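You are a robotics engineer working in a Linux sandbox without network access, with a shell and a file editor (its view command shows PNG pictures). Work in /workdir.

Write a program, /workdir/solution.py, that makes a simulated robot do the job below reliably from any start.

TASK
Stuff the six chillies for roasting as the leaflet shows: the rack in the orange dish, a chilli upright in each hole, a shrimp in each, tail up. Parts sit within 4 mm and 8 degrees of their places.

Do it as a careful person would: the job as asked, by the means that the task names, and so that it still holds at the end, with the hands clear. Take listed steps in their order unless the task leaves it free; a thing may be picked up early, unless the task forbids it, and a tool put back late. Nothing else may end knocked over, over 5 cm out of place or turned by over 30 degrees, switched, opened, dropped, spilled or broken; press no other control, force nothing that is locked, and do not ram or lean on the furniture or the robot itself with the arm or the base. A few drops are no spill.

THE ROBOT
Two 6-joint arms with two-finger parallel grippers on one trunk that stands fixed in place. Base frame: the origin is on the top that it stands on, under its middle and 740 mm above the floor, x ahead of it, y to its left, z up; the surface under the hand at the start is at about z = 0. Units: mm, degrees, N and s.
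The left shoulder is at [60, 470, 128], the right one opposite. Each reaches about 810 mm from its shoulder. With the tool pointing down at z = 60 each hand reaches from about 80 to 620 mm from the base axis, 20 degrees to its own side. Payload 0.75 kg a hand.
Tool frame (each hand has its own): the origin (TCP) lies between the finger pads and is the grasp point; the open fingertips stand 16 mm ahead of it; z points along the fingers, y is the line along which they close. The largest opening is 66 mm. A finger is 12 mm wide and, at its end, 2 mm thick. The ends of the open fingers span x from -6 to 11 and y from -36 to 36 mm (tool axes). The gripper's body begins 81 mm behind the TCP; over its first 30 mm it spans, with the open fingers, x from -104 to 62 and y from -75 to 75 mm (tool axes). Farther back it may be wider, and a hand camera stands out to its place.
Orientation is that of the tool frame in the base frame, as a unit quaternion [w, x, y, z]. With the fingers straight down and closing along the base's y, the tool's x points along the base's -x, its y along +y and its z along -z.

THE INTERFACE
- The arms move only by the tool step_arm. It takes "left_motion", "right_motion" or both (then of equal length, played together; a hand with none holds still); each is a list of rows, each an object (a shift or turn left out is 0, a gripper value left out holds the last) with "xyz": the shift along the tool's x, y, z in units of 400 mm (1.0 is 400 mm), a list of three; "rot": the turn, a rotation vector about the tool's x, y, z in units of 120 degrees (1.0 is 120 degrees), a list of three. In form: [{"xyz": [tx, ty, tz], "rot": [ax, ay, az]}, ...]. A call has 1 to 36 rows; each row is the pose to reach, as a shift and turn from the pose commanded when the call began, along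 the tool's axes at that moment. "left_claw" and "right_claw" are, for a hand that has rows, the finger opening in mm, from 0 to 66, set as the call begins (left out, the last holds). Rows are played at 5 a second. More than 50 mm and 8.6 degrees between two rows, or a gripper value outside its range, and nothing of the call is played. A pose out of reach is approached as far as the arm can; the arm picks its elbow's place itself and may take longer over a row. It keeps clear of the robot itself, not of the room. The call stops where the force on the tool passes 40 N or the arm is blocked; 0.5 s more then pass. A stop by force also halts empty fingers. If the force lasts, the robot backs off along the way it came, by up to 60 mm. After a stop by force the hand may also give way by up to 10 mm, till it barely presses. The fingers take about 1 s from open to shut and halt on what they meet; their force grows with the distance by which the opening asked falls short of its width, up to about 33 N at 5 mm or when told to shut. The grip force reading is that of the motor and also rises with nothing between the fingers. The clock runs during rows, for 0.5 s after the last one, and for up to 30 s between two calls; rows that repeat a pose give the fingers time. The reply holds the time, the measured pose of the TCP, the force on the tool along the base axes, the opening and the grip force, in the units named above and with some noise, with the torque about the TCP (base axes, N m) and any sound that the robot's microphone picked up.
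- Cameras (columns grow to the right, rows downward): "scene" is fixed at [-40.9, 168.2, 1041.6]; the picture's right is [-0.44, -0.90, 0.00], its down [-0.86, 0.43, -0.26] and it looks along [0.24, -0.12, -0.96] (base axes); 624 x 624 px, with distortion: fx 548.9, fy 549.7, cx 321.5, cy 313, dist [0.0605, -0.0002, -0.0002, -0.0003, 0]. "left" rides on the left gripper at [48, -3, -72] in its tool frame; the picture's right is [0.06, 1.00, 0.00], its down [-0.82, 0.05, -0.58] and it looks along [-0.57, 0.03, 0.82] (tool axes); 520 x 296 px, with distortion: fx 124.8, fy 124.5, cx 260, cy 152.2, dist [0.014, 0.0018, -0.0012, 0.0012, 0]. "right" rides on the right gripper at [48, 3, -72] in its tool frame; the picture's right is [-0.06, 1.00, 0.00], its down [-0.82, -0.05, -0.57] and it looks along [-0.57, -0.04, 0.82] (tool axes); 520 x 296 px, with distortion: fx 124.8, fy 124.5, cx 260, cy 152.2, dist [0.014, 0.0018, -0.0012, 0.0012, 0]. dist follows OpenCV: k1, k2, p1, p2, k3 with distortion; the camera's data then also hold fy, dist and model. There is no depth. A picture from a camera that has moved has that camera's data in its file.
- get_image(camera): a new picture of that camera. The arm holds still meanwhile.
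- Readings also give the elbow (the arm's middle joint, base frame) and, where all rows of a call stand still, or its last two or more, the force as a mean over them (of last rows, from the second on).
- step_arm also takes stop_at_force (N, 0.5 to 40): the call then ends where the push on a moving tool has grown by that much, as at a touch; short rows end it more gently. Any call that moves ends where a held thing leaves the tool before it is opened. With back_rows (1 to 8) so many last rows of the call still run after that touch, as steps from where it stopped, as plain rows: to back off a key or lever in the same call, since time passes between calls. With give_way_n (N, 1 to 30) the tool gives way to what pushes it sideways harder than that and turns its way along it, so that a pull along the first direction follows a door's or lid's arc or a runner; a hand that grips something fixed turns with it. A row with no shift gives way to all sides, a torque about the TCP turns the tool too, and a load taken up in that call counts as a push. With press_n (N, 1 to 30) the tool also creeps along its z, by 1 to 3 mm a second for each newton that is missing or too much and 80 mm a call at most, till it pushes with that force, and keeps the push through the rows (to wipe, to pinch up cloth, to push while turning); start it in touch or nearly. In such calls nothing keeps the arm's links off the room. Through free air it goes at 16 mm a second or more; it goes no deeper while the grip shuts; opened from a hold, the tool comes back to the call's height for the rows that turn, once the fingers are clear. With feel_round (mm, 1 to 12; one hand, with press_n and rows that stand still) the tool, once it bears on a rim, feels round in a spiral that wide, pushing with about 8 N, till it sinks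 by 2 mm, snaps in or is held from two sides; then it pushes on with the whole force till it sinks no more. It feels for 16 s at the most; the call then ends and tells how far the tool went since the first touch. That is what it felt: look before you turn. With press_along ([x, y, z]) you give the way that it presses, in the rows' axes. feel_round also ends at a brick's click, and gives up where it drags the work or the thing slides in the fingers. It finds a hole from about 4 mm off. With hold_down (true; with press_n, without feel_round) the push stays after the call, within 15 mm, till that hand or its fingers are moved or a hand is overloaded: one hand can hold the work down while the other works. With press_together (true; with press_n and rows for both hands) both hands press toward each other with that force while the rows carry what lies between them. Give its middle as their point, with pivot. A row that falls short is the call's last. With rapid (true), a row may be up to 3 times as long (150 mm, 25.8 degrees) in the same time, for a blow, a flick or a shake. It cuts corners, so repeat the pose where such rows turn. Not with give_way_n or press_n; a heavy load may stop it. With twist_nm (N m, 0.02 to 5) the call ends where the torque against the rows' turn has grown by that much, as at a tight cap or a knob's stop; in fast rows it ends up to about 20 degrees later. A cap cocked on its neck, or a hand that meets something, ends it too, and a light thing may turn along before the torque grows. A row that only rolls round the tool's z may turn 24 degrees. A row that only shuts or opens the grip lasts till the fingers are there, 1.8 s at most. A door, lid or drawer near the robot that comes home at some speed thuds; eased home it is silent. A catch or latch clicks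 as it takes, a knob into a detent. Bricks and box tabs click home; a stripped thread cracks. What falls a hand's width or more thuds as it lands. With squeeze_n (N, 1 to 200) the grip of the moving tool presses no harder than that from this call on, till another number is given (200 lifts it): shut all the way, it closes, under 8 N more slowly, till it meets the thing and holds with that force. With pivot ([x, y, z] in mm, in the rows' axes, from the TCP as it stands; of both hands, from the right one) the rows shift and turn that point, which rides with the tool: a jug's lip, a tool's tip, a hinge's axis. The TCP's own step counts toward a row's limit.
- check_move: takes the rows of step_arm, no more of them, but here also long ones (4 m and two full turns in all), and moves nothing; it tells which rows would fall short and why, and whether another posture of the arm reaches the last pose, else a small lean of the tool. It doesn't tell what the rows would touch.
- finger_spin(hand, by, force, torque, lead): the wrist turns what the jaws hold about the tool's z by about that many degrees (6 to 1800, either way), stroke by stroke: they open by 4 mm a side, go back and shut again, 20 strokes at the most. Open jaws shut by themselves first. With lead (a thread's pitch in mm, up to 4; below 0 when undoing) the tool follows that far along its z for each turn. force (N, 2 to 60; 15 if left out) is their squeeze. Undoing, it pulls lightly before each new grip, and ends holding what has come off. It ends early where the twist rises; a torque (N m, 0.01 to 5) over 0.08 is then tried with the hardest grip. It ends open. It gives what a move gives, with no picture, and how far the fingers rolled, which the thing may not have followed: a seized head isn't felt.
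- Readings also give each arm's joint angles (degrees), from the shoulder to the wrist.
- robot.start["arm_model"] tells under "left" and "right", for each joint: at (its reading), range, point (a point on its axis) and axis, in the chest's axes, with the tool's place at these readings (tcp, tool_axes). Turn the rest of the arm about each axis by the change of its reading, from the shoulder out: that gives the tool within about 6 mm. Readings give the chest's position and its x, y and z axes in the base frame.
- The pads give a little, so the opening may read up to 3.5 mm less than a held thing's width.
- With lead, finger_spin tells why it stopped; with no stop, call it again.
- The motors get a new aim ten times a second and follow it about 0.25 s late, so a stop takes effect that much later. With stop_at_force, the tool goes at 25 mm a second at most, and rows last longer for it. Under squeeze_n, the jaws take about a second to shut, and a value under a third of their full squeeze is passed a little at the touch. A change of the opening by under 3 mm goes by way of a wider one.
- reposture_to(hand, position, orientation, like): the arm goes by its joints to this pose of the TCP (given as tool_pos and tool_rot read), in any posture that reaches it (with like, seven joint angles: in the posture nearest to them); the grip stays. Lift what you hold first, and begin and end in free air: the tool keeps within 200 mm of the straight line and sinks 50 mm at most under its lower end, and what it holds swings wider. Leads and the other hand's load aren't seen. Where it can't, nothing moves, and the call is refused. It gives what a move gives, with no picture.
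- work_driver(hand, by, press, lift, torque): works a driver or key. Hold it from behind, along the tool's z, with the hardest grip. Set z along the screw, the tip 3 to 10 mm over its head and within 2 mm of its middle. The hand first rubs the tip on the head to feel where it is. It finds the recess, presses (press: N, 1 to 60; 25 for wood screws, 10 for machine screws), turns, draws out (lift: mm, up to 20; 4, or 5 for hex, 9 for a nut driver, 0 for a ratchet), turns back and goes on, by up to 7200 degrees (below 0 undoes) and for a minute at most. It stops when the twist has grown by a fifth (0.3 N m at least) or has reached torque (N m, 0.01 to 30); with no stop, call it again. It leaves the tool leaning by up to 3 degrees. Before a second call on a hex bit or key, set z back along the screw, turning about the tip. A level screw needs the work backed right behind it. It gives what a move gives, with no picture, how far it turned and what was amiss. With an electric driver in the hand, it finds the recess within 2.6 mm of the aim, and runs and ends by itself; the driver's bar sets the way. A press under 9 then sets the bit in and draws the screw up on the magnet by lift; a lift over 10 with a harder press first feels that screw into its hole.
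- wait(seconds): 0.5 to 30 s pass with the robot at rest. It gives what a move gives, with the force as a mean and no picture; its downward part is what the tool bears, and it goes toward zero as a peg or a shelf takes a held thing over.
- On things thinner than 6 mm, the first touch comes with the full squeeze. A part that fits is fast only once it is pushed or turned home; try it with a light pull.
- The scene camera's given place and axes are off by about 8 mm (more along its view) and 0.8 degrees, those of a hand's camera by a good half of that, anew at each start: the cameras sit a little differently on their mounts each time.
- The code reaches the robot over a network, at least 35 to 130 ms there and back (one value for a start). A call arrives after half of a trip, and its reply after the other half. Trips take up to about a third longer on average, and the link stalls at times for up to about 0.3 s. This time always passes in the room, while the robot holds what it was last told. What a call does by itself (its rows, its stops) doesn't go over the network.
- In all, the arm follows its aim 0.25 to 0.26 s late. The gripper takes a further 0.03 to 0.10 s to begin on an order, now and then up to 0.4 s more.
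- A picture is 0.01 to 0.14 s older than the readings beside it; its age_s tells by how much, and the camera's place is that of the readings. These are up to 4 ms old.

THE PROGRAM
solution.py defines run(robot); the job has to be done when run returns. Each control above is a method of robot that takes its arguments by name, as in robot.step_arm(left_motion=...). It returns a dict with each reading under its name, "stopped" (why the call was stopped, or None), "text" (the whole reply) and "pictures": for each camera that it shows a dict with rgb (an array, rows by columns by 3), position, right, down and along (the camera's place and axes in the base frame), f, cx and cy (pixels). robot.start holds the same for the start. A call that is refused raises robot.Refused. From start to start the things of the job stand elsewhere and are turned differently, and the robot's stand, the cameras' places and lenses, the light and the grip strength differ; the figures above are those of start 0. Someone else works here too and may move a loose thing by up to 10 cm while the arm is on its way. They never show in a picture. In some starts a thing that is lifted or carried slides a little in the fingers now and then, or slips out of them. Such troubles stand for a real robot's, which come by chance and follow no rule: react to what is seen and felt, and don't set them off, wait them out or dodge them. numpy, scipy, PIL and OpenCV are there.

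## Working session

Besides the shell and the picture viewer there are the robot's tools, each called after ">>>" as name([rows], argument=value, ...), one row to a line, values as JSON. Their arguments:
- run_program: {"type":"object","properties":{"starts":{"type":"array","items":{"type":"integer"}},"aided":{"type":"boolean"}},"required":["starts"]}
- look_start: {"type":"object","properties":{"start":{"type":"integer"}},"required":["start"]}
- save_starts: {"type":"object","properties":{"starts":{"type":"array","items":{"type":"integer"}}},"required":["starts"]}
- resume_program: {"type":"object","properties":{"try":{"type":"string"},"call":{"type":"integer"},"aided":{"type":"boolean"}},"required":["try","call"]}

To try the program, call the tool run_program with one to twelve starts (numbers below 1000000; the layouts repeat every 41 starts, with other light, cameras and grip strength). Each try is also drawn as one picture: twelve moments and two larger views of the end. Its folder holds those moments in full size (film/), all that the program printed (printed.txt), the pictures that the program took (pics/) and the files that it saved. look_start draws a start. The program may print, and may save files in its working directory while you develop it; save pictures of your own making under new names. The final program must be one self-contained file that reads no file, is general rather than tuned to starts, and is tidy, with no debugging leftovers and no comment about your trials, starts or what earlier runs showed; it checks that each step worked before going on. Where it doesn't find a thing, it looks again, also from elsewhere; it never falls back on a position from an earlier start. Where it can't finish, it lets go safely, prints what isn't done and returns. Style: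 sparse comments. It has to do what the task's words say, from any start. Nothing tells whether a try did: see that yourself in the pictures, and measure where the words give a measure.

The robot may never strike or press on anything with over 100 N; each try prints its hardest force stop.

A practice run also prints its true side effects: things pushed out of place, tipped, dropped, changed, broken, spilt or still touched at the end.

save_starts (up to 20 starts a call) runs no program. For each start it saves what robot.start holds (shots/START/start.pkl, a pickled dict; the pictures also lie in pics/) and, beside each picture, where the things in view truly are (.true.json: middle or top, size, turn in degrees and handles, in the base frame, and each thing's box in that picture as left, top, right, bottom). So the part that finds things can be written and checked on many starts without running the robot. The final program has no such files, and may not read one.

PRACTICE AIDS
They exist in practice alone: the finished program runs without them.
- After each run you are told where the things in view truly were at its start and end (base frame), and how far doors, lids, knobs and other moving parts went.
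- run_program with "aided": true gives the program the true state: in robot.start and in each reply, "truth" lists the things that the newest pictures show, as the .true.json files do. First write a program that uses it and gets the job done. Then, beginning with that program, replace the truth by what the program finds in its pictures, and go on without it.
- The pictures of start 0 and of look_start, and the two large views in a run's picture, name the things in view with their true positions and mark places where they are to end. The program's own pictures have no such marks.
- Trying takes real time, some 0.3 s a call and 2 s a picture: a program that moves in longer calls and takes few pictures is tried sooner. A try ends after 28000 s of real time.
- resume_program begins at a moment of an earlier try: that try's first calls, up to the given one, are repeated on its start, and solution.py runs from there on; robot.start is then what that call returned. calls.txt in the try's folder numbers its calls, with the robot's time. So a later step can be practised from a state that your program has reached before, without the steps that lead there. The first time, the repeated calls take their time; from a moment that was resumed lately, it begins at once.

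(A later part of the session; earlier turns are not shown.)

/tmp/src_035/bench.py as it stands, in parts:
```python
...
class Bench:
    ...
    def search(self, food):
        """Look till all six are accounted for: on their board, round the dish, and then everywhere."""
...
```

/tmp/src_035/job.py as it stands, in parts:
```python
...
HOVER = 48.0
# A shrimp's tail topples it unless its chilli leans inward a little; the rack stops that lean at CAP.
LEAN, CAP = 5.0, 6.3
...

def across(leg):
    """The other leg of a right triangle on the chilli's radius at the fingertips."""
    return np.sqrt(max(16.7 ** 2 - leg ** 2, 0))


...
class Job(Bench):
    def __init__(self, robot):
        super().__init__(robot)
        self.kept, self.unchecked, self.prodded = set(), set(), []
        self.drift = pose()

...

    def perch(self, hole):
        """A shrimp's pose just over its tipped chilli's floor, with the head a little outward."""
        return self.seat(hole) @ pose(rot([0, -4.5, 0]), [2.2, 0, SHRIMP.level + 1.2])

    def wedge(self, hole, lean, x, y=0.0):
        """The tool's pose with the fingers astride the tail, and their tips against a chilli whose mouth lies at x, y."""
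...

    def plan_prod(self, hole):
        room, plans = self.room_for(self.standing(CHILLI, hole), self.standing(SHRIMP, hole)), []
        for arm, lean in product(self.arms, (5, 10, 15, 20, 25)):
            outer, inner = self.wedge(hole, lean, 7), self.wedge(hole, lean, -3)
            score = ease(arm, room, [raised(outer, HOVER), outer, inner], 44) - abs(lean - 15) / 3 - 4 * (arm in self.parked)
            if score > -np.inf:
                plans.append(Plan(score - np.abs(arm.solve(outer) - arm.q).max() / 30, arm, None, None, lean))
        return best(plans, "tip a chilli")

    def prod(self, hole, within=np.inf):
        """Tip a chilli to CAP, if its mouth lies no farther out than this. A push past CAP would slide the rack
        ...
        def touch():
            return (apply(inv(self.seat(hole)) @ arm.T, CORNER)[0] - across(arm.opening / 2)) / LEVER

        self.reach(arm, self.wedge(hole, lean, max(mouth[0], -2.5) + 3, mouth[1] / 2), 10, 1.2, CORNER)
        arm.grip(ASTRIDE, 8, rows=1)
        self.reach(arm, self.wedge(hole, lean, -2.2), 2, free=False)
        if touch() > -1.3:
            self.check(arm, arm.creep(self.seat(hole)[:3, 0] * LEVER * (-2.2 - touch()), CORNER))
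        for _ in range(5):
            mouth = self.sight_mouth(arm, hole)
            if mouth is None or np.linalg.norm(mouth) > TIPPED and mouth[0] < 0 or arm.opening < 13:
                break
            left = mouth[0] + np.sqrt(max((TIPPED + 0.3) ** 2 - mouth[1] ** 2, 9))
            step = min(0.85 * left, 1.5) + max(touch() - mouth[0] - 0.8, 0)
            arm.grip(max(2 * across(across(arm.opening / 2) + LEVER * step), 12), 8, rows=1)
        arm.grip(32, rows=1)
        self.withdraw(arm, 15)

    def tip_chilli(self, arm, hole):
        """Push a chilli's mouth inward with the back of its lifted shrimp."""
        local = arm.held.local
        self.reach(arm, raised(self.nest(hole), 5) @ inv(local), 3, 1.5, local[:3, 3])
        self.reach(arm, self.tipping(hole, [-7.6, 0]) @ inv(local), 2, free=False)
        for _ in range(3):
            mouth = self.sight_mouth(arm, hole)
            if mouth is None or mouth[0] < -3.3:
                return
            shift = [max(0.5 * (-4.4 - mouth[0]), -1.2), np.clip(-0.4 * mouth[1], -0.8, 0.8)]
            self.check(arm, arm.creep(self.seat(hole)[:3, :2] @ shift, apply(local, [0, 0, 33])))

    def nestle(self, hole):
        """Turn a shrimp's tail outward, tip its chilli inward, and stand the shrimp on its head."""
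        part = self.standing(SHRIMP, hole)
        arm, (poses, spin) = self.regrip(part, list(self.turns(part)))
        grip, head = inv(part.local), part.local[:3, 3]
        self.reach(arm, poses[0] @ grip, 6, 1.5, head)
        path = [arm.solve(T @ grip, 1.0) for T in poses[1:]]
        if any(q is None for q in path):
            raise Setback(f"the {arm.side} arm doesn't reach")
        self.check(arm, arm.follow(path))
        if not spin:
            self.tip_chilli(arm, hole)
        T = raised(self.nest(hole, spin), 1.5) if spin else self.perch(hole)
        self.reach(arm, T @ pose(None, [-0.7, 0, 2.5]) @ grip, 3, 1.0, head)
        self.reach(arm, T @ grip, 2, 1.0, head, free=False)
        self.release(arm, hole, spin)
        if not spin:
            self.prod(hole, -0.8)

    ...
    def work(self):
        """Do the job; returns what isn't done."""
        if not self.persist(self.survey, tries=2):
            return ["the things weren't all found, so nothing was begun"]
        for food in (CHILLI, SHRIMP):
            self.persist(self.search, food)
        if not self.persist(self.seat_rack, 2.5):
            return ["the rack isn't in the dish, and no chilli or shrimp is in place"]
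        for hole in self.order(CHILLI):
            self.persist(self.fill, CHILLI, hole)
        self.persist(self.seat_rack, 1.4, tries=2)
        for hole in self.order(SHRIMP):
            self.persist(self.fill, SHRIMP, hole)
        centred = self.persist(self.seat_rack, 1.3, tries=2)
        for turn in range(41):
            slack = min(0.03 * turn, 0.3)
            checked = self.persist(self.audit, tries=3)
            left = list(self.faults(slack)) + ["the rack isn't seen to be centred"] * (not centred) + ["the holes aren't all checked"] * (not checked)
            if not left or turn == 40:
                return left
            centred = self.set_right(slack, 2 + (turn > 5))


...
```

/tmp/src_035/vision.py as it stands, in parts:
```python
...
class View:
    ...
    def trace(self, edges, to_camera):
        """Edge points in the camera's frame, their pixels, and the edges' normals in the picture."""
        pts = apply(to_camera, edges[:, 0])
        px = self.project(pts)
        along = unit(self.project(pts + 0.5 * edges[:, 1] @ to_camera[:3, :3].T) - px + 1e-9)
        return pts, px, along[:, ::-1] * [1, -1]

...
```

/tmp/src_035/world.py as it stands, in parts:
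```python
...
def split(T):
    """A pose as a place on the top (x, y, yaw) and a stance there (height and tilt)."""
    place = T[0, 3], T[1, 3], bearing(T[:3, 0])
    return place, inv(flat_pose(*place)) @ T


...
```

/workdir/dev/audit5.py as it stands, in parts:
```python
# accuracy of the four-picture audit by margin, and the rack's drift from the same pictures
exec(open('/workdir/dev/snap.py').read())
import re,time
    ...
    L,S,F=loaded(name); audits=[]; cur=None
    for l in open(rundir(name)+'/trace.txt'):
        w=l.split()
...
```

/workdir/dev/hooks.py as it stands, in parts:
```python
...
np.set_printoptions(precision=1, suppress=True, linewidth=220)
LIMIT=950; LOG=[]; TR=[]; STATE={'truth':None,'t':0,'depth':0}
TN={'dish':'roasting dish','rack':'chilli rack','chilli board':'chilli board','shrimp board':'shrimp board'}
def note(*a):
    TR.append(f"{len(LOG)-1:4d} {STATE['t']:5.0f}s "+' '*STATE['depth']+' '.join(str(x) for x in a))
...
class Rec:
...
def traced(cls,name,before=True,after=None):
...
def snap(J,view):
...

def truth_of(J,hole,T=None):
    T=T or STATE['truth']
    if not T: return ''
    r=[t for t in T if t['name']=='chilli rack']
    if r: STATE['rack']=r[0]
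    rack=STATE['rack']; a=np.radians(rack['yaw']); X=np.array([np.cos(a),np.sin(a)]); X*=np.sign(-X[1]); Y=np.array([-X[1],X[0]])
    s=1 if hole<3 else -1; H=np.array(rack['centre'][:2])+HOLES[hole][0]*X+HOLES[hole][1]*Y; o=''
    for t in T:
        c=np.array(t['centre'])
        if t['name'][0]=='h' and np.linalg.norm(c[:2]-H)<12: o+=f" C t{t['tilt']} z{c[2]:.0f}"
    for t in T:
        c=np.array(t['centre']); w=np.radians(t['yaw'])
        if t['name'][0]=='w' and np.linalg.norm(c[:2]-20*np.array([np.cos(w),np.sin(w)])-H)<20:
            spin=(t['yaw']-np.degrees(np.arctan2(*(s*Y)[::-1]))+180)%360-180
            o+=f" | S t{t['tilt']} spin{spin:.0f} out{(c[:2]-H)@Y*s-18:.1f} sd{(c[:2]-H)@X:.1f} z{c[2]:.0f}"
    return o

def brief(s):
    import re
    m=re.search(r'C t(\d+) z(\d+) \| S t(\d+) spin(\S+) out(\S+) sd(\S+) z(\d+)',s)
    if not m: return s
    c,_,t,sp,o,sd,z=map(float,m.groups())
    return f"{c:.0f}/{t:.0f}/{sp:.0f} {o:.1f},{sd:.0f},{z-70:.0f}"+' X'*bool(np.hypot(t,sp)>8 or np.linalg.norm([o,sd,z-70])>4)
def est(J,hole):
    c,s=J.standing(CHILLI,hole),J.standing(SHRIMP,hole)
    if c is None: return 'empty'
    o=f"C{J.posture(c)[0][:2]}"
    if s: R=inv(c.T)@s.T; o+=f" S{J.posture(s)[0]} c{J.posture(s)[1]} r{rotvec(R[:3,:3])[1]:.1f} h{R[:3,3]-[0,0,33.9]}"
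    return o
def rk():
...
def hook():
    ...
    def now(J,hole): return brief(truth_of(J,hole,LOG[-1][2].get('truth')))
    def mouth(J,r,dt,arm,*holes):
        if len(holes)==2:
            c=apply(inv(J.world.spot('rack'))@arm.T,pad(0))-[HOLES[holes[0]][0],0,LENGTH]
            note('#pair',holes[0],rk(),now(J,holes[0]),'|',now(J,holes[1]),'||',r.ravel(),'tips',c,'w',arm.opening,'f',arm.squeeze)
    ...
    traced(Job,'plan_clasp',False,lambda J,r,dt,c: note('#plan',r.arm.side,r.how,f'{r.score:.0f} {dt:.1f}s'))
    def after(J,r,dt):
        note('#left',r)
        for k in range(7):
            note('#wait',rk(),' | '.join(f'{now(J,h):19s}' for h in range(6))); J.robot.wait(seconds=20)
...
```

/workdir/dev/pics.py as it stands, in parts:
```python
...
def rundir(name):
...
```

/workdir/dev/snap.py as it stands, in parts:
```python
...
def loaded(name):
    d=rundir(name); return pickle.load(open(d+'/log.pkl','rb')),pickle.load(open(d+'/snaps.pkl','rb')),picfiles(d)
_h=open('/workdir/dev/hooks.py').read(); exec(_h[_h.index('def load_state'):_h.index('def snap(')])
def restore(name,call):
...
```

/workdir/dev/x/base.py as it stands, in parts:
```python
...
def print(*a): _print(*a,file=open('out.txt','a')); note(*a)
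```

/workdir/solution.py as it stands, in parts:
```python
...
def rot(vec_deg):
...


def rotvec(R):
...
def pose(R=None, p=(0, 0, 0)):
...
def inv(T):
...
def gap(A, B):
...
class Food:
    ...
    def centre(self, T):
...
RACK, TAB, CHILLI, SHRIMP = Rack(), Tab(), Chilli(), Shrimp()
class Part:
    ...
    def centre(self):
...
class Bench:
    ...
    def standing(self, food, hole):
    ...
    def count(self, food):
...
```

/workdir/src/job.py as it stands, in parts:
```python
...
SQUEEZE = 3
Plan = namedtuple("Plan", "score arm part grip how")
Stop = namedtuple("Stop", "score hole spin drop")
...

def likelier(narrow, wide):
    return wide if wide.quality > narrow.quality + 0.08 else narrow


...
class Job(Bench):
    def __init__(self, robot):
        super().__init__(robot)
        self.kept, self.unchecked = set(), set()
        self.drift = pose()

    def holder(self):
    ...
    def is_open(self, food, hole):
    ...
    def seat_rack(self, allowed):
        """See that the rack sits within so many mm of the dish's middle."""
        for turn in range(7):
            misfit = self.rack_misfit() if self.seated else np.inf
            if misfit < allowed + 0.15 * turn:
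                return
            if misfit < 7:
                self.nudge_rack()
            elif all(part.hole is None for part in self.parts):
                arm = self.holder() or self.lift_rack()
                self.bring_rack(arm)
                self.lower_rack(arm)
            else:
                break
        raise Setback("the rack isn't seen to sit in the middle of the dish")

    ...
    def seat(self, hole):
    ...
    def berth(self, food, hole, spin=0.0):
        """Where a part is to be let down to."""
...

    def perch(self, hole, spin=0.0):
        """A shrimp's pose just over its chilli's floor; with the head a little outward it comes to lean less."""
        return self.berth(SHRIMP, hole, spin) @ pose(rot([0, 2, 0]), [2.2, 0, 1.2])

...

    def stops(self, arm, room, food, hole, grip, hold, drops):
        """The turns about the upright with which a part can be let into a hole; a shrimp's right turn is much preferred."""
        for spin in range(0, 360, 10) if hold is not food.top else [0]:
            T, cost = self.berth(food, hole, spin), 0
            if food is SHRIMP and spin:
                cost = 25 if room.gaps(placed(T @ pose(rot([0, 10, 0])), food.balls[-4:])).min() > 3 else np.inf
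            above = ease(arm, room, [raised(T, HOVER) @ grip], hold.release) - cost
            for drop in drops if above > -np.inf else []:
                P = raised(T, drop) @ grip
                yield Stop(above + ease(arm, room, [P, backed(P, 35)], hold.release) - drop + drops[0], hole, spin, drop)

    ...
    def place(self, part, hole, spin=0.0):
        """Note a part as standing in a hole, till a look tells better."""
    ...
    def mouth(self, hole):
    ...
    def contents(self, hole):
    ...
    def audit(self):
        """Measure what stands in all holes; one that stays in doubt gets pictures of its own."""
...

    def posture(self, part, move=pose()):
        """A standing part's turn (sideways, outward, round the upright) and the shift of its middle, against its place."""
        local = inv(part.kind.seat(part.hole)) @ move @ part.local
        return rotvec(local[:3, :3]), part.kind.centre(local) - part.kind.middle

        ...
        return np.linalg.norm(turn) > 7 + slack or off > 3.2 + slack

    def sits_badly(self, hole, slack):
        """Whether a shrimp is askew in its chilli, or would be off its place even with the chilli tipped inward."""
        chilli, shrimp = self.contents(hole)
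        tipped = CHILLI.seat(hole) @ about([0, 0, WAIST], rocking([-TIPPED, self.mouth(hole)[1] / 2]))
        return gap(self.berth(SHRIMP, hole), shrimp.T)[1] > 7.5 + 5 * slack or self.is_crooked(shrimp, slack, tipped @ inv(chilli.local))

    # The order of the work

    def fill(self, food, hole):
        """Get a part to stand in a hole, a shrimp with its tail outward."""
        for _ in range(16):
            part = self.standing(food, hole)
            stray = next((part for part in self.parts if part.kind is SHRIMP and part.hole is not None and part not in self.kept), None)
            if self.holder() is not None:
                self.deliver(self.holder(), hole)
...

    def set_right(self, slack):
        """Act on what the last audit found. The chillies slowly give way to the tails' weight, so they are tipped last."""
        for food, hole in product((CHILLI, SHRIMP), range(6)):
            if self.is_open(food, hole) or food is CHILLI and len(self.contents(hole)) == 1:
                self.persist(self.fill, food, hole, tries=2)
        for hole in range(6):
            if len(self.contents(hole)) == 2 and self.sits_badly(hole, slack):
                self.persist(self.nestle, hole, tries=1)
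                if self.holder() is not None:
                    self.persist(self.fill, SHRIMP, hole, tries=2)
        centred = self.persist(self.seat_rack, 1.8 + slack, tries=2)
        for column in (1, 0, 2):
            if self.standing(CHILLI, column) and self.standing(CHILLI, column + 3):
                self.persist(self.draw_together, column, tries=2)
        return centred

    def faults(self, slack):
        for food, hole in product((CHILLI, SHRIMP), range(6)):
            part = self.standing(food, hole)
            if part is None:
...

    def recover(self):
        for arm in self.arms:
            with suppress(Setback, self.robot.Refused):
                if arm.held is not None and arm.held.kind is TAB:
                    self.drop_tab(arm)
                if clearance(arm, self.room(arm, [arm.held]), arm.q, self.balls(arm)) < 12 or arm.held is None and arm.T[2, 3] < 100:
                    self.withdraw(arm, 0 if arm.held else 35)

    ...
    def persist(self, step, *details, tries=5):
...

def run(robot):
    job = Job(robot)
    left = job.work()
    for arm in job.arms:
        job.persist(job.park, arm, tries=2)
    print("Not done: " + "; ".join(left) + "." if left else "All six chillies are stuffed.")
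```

View /workdir/runs/036_start45/film.png

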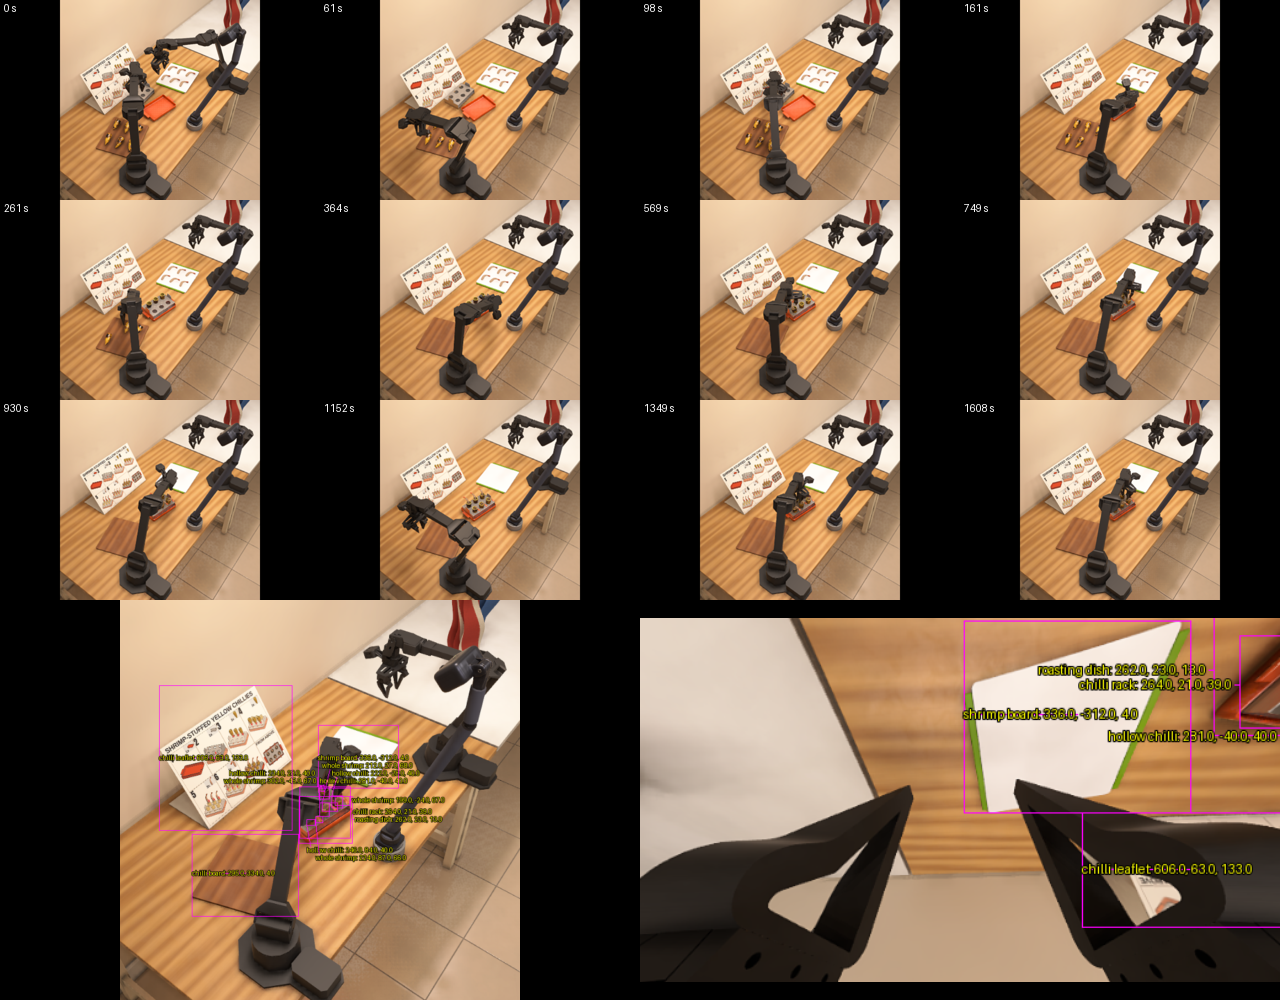

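```bash
cd /workdir; export OMP_NUM_THREADS=1; cat > dev/pair.py <<'EOF'
import sys,re
exec(open('/workdir/dev/snap.py').read())
h=open('/workdir/dev/hooks.py').read(); STATE={'truth':None}
exec(h[h.index('def truth_of'):h.index('def est(')])
for n in sys.argv[1:]:
    L,S,F=loaded(n); tr=open(rundir(n)+'/trace.txt').read().split('\n')
    for l in tr:
        if '#pair' in l and re.search(r'tips \[.* -\d[\d.]* *\] w',l):
            k=int(l.split()[0]); c=int(l.split()[3]); o=[]
            for j in (k-2,k,k+1,k+2,k+4):
                if j<len(L): o.append(' & '.join(f"{brief(truth_of(None,hh,L[j][2].get('truth'))).replace(' X',''):16s}" for hh in (c,c+3)))
            print(n[4:],k,c,' | '.join(o[:4]),re.sub(r' +',' ',l[l.index('||')+2:]).replace('tips ',''))
EOF
python3 dev/pair.py 036_44 036_45 036_46 036_48 | sed -E 's/ +/ /g' | cut -c1-230 | awk 'NR%3!=0' | head -42
```

```text
44 502 1 1/6/-1 4.7,-0,-2 & 0/5/1 5.9,-0,-1 | 7/2/2 -0.4,-0,2 & 7/2/-3 -1.8,-2,1 | 4/2/3 1.8,0,0 & 5/3/-3 1.3,-3,0 | 4/2/3 2.7,0,0 & 4/3/-3 1.3,-3,0 [-4.9 -0.2 -4.8 0.2] [-0.3 0.2 -6.5] w 25.7 f 4.0
44 511 0 2/7/2 5.9,-1,-2 & 1/9/-1 5.6,-0,-3 | 5/2/2 -0.4,-1,0 & 7/2/0 0.3,0,0 | 2/5/2 2.5,-2,-1 & 5/4/1 1.5,-0,-1 | 0/7/2 3.4,-2,-2 & 3/6/1 3.4,0,-1 [-3.7 -0.3 -4.4 0.1] [-0.2 0.6 -6.2] w 26.2 f 4.2
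44 571 1 2/8/3 6.6,-1,-2 & 2/10/-2 5.7,-4,-3 | 7/6/3 -3.3,1,2 & 7/5/-2 -3.3,-1,2 | 6/3/2 1.1,2,0 & 6/7/-3 0.3,1,0 | 6/3/2 1.1,2,0 & 6/7/-3 0.3,1,0 [-5. -1. -5.1 0.9] [ 0.1 0.5 -2.6] w 23.6 f 3.6
44 580 0 2/9/3 5.4,-3,-3 & 1/9/0 4.9,-2,-3 | 5/2/3 0.3,-2,0 & 7/2/0 -0.4,-1,0 | 3/5/3 2.2,-3,-1 & 3/6/0 2.0,-2,-2 | 5/8/4 -0.1,-7,0 & 3/13/0 6.9,-1,-4 [-3.4 -0. -4.6 0.1] [-0.4 0.9 -5.3] w 26.5 f 3.5
44 697 1 1/8/1 5.4,2,-2 & 1/7/1 6.6,1,-2 | 7/6/4 -1.6,3,1 & 7/10/-1 -2.9,6,2 | 5/8/4 0.6,4,0 & 6/8/-3 -0.5,4,1 | 4/8/4 1.8,4,-1 & 6/8/-3 -0.5,4,1 [-4.9 -1.2 -5. 1. ] [ 0.2 0.4 -4.2] w 24.4 f 3.3
44 707 0 1/9/-2 4.4,-2,-2 & 4/13/0 6.9,-1,-4 | 5/6/-2 0.3,-2,0 & 7/4/1 -0.2,-2,0 | 1/9/-2 2.5,-2,-2 & 3/7/2 1.8,-1,-2 | 2/10/1 4.4,-2,-3 & 3/13/2 6.9,-1,-4 [-3.5 0.8 -4.2 -0.7] [-1.4 0.3 -8.6] w 28.0 f 2.9
44 770 0 3/11/2 4.1,-3,-3 & 4/15/2 6.9,-1,-5 | 5/4/1 0.3,-1,0 & 7/4/0 -1.4,-2,0 | 3/6/2 2.3,-2,-1 & 4/6/0 0.7,-2,-2 | 0/9/2 4.0,-3,-2 & 4/7/0 1.7,-2,-2 [-3.8 -0.6 -4.2 -0.4] [-0.9 0.1 -7.9] w 27.7 f 3.4
44 858 1 4/11/1 6.9,0,-3 & 2/8/1 6.6,1,-2 | 7/11/1 -3.0,6,2 & 7/7/-1 -3.1,2,2 | 5/10/1 -0.8,6,1 & 5/4/-2 2.0,3,0 | 5/10/1 -1.8,6,1 & 5/4/-2 2.0,3,0 [-5.1 -1.3 -4.6 1.1] [ 0.6 -0.1 -2.4] w 23.9 f 3.9
44 889 2 2/9/-1 5.4,-1,-3 & 2/10/1 5.9,1,-3 | 6/2/-2 0.8,2,1 & 7/1/3 -1.7,2,1 | 2/6/-2 3.7,1,-1 & 4/4/3 0.3,2,-1 | 0/8/-2 5.4,-1,-2 & 1/8/3 4.4,2,-2 [-3.6 -1.8 -5.1 0.8] [ 0.2 1.1 -6.4] w 26.4 f 3.0
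45 494 1 1/6/4 5.9,-1,-2 & 0/8/-2 4.4,-1,-2 | 6/4/6 -2.7,-3,2 & 5/10/0 0.2,4,0 | 4/1/7 0.4,-3,0 & 4/12/0 1.0,5,0 | 4/1/7 0.4,-3,0 & 4/12/0 1.0,5,0 [-4.3 -0.8 -3.6 1.8] [ 0.4 -0.1 -4.2] w 27.0 f 2.6
45 564 1 1/7/-1 5.4,1,-2 & 1/7/1 5.2,-0,-2 | 7/0/0 0.3,1,1 & 5/2/1 1.1,-0,0 | 4/3/0 2.2,1,0 & 3/4/1 2.2,-1,-1 | 4/3/0 3.0,-0,0 & 2/5/1 3.2,-1,-1 [-4.6 -0.1 -3.6 0.4] [-0.8 -0.7 -8.5] w 28.0 f 3.5
45 574 0 1/8/4 6.0,-1,-2 & 1/8/-8 5.5,-2,-2 | 6/2/4 0.2,-0,1 & 6/1/-8 0.2,-2,0 | 4/3/4 2.1,-0,0 & 4/4/-8 2.4,-2,-1 | 3/4/4 3.1,-1,-1 & 2/7/-8 5.3,-1,-2 [-4.3 -0.9 -4.3 1.3] [-0. -0.5 -8.6] w 27.5 f 3.8
45 669 1 1/8/0 5.4,1,-2 & 1/9/0 5.2,-0,-3 | 7/6/1 -3.8,1,2 & 5/8/3 0.0,5,0 | 5/3/1 1.3,1,0 & 4/9/3 0.8,6,-1 | 4/3/1 2.2,1,0 & 4/9/3 0.8,6,-1 [-4.3 -1.5 -4.1 1.8] [ 0.4 -0.3 -2.2] w 25.6 f 2.2
45 680 0 1/9/3 5.1,-1,-3 & 4/12/1 7.2,-1,-3 | 7/6/5 -0.6,1,1 & 7/5/0 -3.0,4,2 | 5/7/5 0.6,2,0 & 5/2/0 -0.9,3,0 | 5/7/5 0.8,3,0 & 5/2/0 -1.1,4,0 [-4.5 -1.3 -4.9 1.4] [ 0.1 0.2 -4. ] w 24.8 f 1.7
45 786 1 2/10/0 6.4,1,-3 & 0/7/0 4.0,1,-2 | 8/7/1 -2.2,4,2 & 6/6/1 0.4,3,1 | 5/7/1 -0.1,4,0 & 3/7/0 2.6,2,-1 | 3/9/1 3.1,5,-1 & 0/7/0 5.0,1,-2 [-5.1 -1.4 -3.6 1.5] [ 0.1 -1.3 -4.5] w 26.0 f 1.3
45 796 0 2/10/3 4.7,2,-2 & 1/11/-1 5.8,1,-3 | 6/8/5 -0.4,2,0 & 7/8/-2 -0.4,2,0 | 5/8/5 1.8,3,-1 & 5/9/-2 1.5,2,-1 | 3/10/5 3.9,3,-2 & 4/9/-2 1.5,2,-1 [-4.1 -1.3 -4.9 1. ] [ 0. 0.3 -7.7] w 26.8 f 3.0
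45 928 1 2/10/1 4.9,2,-2 & 3/11/0 5.7,3,-3 | 6/11/4 -2.0,4,1 & 6/10/4 -1.3,6,1 | 4/9/4 0.7,2,-1 & 2/11/3 2.1,5,-1 | 3/12/3 4.9,2,-3 & 3/12/3 4.0,6,-2 [-4. -2. -3.7 2.3] [ 1. -0.4 -4.5] w 26.8 f 1.7
45 941 0 2/9/1 5.5,-0,-3 & 1/12/1 6.1,0,-3 | 7/4/0 -1.4,1,1 & 7/6/1 -0.4,2,0 | 3/5/0 1.6,1,-1 & 4/8/1 1.7,2,-2 | 1/9/-1 5.0,-2,-2 & 1/13/1 6.8,2,-4 [-4.4 0.2 -5.1 0.4] [-1.1 0.2 -7.9] w 26.7 f 2.3
46 649 0 1/10/0 5.4,2,-3 & 1/10/2 5.4,-1,-3 | 7/2/2 -1.3,2,0 & 6/3/2 1.1,2,0 | 5/5/2 0.4,3,-1 & 3/6/1 3.0,3,-1 | 5/6/2 1.3,3,-1 & 3/6/1 3.9,3,-2 [-5.3 -1. -3.5 0.9] [ 0.4 -0.4 -6.5] w 27.1 f 3.3
46 663 2 6/16/0 6.7,1,-5 & 2/10/-9 5.7,-3,-3 | 7/4/0 -0.6,2,0 & 6/3/-7 -0.0,-2,0 | 5/6/0 1.7,2,-1 & 3/5/-7 2.2,-3,-1 | 4/6/0 1.3,1,-1 & 3/5/-7 2.6,-4,-1 [-5. -0.7 -3.8 0.2] [-0.2 0.2 -7.4] w 26.9 f 3.9
46 768 0 1/10/1 5.4,2,-3 & 3/12/2 5.4,5,-3 | 7/9/-1 -1.0,-3,1 & 6/3/1 -0.8,1,0 | 6/11/-2 -0.4,-4,-1 & 4/5/1 1.1,2,-1 | 5/13/-4 -0.4,-4,-1 & 4/5/1 1.1,2,-1 [-5.1 0.3 -4. -0.1] [-1.2 -0. -4.4] w 25.1 f 3.3
46 781 2 0/9/0 6.7,1,-3 & 5/13/1 6.5,0,-4 | 7/3/1 -0.6,2,0 & 7/0/-3 -1.3,-2,1 | 4/6/1 2.6,2,-1 & 4/3/-4 0.5,-1,0 | 1/9/1 5.2,3,-3 & 1/8/-4 5.0,-2,-2 [-4.6 -1.3 -5.1 0.9] [ 0.3 0.7 -5.2] w 25.1 f 2.7
46 858 0 0/6/-1 5.5,0,-1 & 1/10/1 5.2,3,-3 | 7/3/0 -1.7,1,2 & 6/3/-2 -0.4,0,0 | 4/2/0 2.8,1,0 & 4/6/-3 0.9,-0,-1 | 4/3/0 2.8,1,0 & 4/6/-3 1.8,0,-1 [-5.1 -0.4 -4.3 -0.1] [-0.7 0.2 -6.4] w 26.4 f 2.7
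46 871 2 1/11/0 6.1,2,-3 & 2/10/-3 5.4,-2,-3 | 7/4/1 -0.6,2,0 & 7/2/-3 -2.3,-2,1 | 5/6/1 0.7,2,-1 & 5/3/-3 0.9,-2,0 | 4/8/1 2.0,3,-2 & 5/3/-3 0.9,-2,0 [-4.8 -1.5 -4.9 0.5] [ 0.3 0.8 -5. ] w 25.2 f 2.3
46 924 0 1/8/0 5.5,0,-2 & 1/10/-4 5.0,0,-3 | 7/5/0 -3.3,1,2 & 7/7/-1 -1.6,-3,0 | 6/1/0 0.2,1,0 & 6/10/-1 -1.2,-4,-1 | 6/1/0 1.1,1,0 & 5/10/-1 0.1,-4,-1 [-4.9 0.1 -4.5 -0.3] [-1.2 0.4 -4.2] w 24.9 f 1.9
46 939 2 1/11/0 4.7,2,-3 & 1/9/-3 5.9,-2,-3 | 7/7/2 -1.5,-3,0 & 7/7/-4 -0.9,1,0 | 6/8/2 -0.6,-3,-1 & 6/8/-4 0.1,2,0 | 6/8/2 -0.6,-3,-1 & 6/8/-4 0.1,2,0 [-4.4 -1.5 -5.1 1.4] [ 1. 0.8 -4.6] w 25.0 f 3.7
48 492 0 2/9/1 4.1,-4,-2 & 1/8/0 5.0,-1,-2 | 7/5/2 -2.0,-0,4 & 7/2/-3 -2.0,-3,3 | 3/4/1 2.0,-0,-1 & 3/4/-3 2.0,-2,-1 | 0/7/0 5.0,1,-2 & 0/8/-4 5.0,-2,-2 [-4.4 -0.5 -4.4 0.5] [-0.7 -0.3 -3.6] w 25.0 f 3.2
48 503 2 0/10/2 5.0,-0,-3 & 2/6/-2 6.0,-1,-2 | 6/4/3 1.0,-0,0 & 6/5/-1 -3.0,1,2 | 3/7/3 3.0,1,-2 & 5/2/0 1.0,1,0 | 0/9/3 5.0,-1,-3 & 4/2/0 1.0,1,0 [-3.8 -2.1 -4.6 1.5] [ 1.7 0.3 -3.1] w 25.6 f 2.7
48 572 0 1/9/-1 5.0,1,-2 & 0/8/-3 5.0,-2,-2 | 6/3/0 1.0,1,0 & 6/2/-2 -0.0,-1,0 | 3/6/0 3.0,1,-1 & 3/6/-3 2.0,-2,-1 | 2/9/0 5.0,1,-2 & 2/10/-3 5.0,-1,-3 [-3.7 -1.4 -4.1 0.8] [ 0.2 0. -8.2] w 28.2 f 3.3
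48 583 2 0/9/0 5.0,-1,-3 & 0/7/1 5.0,1,-2 | 5/4/2 1.0,-1,0 & 7/2/2 -2.0,1,1 | 4/5/2 2.0,1,-1 & 3/4/2 3.0,2,-1 | 4/4/2 2.0,-2,-1 & 2/5/2 3.0,1,-1 [-3.7 -0.3 -4.9 0.7] [ 0.6 0.1 -6.5] w 27.0 f 2.5
48 652 0 2/10/0 5.0,1,-3 & 1/10/-2 5.0,-2,-3 | 6/3/-2 -0.0,2,0 & 6/3/-4 -0.0,-2,0 | 5/5/-1 1.0,2,-1 & 4/5/-5 2.0,-2,-1 | 5/5/-1 1.0,2,-1 & 4/5/-5 2.0,-2,-1 [-3.7 -0.9 -4.3 0.7] [ 0. -0. -5.4] w 27.0 f 2.7
48 662 2 1/8/-1 5.0,-0,-2 & 1/8/1 6.0,2,-2 | 6/2/0 0.0,-1,1 & 7/3/1 -3.0,1,2 | 4/4/0 2.0,-0,-1 & 5/3/1 1.0,1,0 | 4/4/0 2.0,-0,-1 & 5/3/1 1.0,1,0 [-4.1 -0.4 -5.3 0.7] [ 0.5 0.3 -5. ] w 25.3 f 4.4
48 728 0 2/9/0 5.0,3,-3 & 0/10/-6 5.0,-3,-3 | 6/3/0 0.0,-1,1 & 8/4/-6 -1.1,-5,1 | 4/6/0 2.0,-2,-1 & 5/7/-5 0.9,-6,-1 | 2/8/-1 3.1,-3,-2 & 3/9/-5 2.9,-5,-2 [-4.2 0.8 -4.8 -1.1] [-2.2 0.1 -4.7] w 25.8 f 2.2
48 741 2 2/10/-2 5.0,-1,-3 & 1/9/0 5.0,-1,-2 | 5/3/-1 1.0,-0,0 & 7/5/0 -1.0,-3,1 | 4/4/-2 2.0,1,-1 & 4/6/0 2.0,-2,-1 | 4/4/-2 2.0,-0,-1 & 3/6/0 2.0,-1,-1 [-3.7 -0.7 -4.9 0.8] [ 0.7 0.3 -6.3] w 26.8 f 3.4
48 813 0 0/11/0 5.0,-1,-3 & 2/10/0 6.0,-1,-3 | 6/4/4 -1.0,-1,-1 & 6/3/0 -0.0,-1,0 | 4/7/4 2.0,-2,-2 & 4/5/1 2.0,-2,-1 | 0/10/5 5.0,-2,-3 & 3/5/1 2.0,-2,-1 [-4.3 0. -4.4 0.2] [-0.1 -0.1 -9. ] w 28.0 f 4.0
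48 824 2 0/9/-2 5.0,1,-3 & 0/10/-1 5.0,-2,-3 | 6/4/-4 0.0,-0,0 & 7/5/-2 -1.0,-3,0 | 3/7/-4 3.0,-0,-2 & 4/8/-1 0.9,-4,-1 | 2/9/-4 5.0,-0,-3 & 2/11/-2 3.9,-5,-2 [-4. 0.7 -4.7 -0. ] [-0.1 -0.3 -7.6] w 27.5 f 3.7
48 937 0 3/8/0 6.0,-1,-2 & 3/12/0 7.0,0,-4 | 7/3/1 -2.0,-1,2 & 7/2/1 -1.0,-1,1 | 4/3/0 2.0,-0,0 & 4/5/1 1.0,-1,-1 | 1/7/0 6.0,-0,-2 & 1/11/1 6.0,-1,-3 [-5.2 0. -4.9 -0.2] [-0.7 -0.4 -5.6] w 25.1 f 2.4
```

```bash
cd /workdir; cp -r src /tmp/src_036; cp /tmp/src_035/job.py src/job.py; cat > /tmp/ed.py <<'EOF'
J='/workdir/src/job.py'
s=open(J).read()
def cut(a,z,b=''):
    global s
    i=s.index(a); j=s.index(z,i); s=s[:i]+b+s[j:]
def rep(a,b):
    global s
    assert s.count(a)==1,(a,s.count(a)); s=s.replace(a,b)
cut("# A shrimp's tail topples","Plan = namedtuple",'''# The weight of a shrimp's tail leans it on the rim and slowly tips the chilli outward, so chillies start LEAN degrees inward.
LEAN = 5.0
''')
cut("def across(leg)","def likelier")
rep("self.kept, self.unchecked, self.prodded = set(), set(), []","self.kept, self.unchecked = set(), set()")
cut("    def perch(self","    def stops(self",'''    def perch(self, hole):
        """A shrimp's pose just over its chilli's floor. With the head a little outward, the rim stops its lean sooner."""
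        return self.seat(hole) @ pose(rot([0, -1.5, 0]), [2.3, 0, SHRIMP.level + 1.2])

''')
cut("    def plan_prod(self","    def tip_chilli(self")
rep("if mouth is None or mouth[0] < -3.3:","if mouth is None or mouth[0] < -2.8:")
rep("        if not spin:\n            self.prod(hole, -0.8)\n","")
cut("    def posture(self","    # The order of the work",'''    def posture(self, part):
        """A standing part's turn (sideways, outward, round the upright) and the shift of its middle, against its place."""
        local = inv(part.kind.seat(part.hole)) @ part.local
        return rotvec(local[:3, :3]), part.kind.centre(local) - part.kind.middle

    def is_crooked(self, part, slack=0.0):
        turn, shift = self.posture(part)
        if part.kind is CHILLI:
            return shift[2] > (1.5 if self.standing(SHRIMP, part.hole) is None else 3.2)
        off, askew = gap(self.berth(SHRIMP, part.hole), part.T)
        return max(np.linalg.norm(turn), askew) > 7 + slack or max(off, abs(shift[1])) > 3.6 + slack

''')
cut("    def set_right(self","    def recover(self",'''    def set_right(self, slack):
        """Act on what the last audit found."""
        for food, hole in product((CHILLI, SHRIMP), range(6)):
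            if self.is_open(food, hole) or food is CHILLI and len(self.contents(hole)) == 1:
                self.persist(self.fill, food, hole, tries=2)
        # The rows take turns, so that their pushes on the rack cancel.
        for hole in (0, 5, 2, 3, 1, 4):
            if len(self.contents(hole)) == 2 and self.is_crooked(self.standing(SHRIMP, hole), slack):
                self.persist(self.nestle, hole, tries=1)
                if self.holder() is not None:
                    self.persist(self.fill, SHRIMP, hole, tries=2)

    def faults(self, slack):
        for food, hole in product((CHILLI, SHRIMP), range(6)):
            part = self.standing(food, hole)
            if part is None or self.is_crooked(part, slack):
                yield f"the {food.name} of hole {hole + 1} is " + ("missing" if part is None else "crooked")

''')
cut("        centred = self.persist(self.seat_rack, 1.3","def run(robot)",'''        for turn in range(11):
            centred = self.persist(self.seat_rack, 2.4 if turn else 1.5, tries=2)
            checked = self.persist(self.audit, tries=3)
            left = list(self.faults(min(0.15 * turn, 0.8))) + ["the rack isn't seen to be centred"] * (not centred) + ["the holes aren't all checked"] * (not checked)
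            if not left or turn == 10:
                return left
            # What is near the limit now would be past it by the next audit.
            self.set_right(-0.5 if turn else -2.0)


''')
open(J,'w').write(s)
J='/workdir/dev/hooks.py'
s=open(J).read()
cut("    def mouth(J,r","    def after(J,r",'''    traced(Job,'sight_mouth',False,lambda J,r,dt,arm,hole: note('#tip',hole,rk(),now(J,hole),'||',r))
''')
rep("range(7):\n            note('#wait'","range(5):\n            note('#wait'")
rep("' X'*bool(np.hypot(t,sp)>8 or np.linalg.norm([o,sd,z-70])>4)","' X'*bool(np.hypot(t,sp)>8)")
rep("LIMIT=950","LIMIT=1000")
open(J,'w').write(s)
EOF
python3 /tmp/ed.py && dev/build.sh dev/hooks.py; grep -n "CAP\b\|CORNER\|prod\|TIPPED\|LEVER" src/*.py; python3 -c "import ast;ast.parse(open('solution.py').read())"
```

```text
src/job.py:120:        for arm, (lean, grip) in product(self.arms, top_grips(RACK.top)):
src/job.py:159:                      for distance, turn, slant in product((230, 290), (-45, -20, 0, 20, 45), (40, 55)))
src/job.py:168:        for way, far in product(range(0, 360, 30), (130, 180)):
src/job.py:308:        for arm, hold in product(self.arms, food.sides):
src/job.py:326:            for arm, (key, grip) in product(self.arms, side_grips(hold, part.T, (0, 10, 20, 30)).items()):
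src/job.py:336:        for x, y, yaw, rest in product(range(-80, 81, 40), range(-80, 81, 40), range(0, 360, 30), range(len(food.rests))):
src/job.py:350:        for arm, (lean, grip) in product(self.arms, top_grips(hold)):
src/job.py:360:        for start, lift in product((spin, spin - 360 * np.sign(spin)), (5, 16, 28)):
src/job.py:628:        for food, hole in product((CHILLI, SHRIMP), range(6)):
src/job.py:639:        for food, hole in product((CHILLI, SHRIMP), range(6)):
src/kin.py:6:from itertools import chain, product
```

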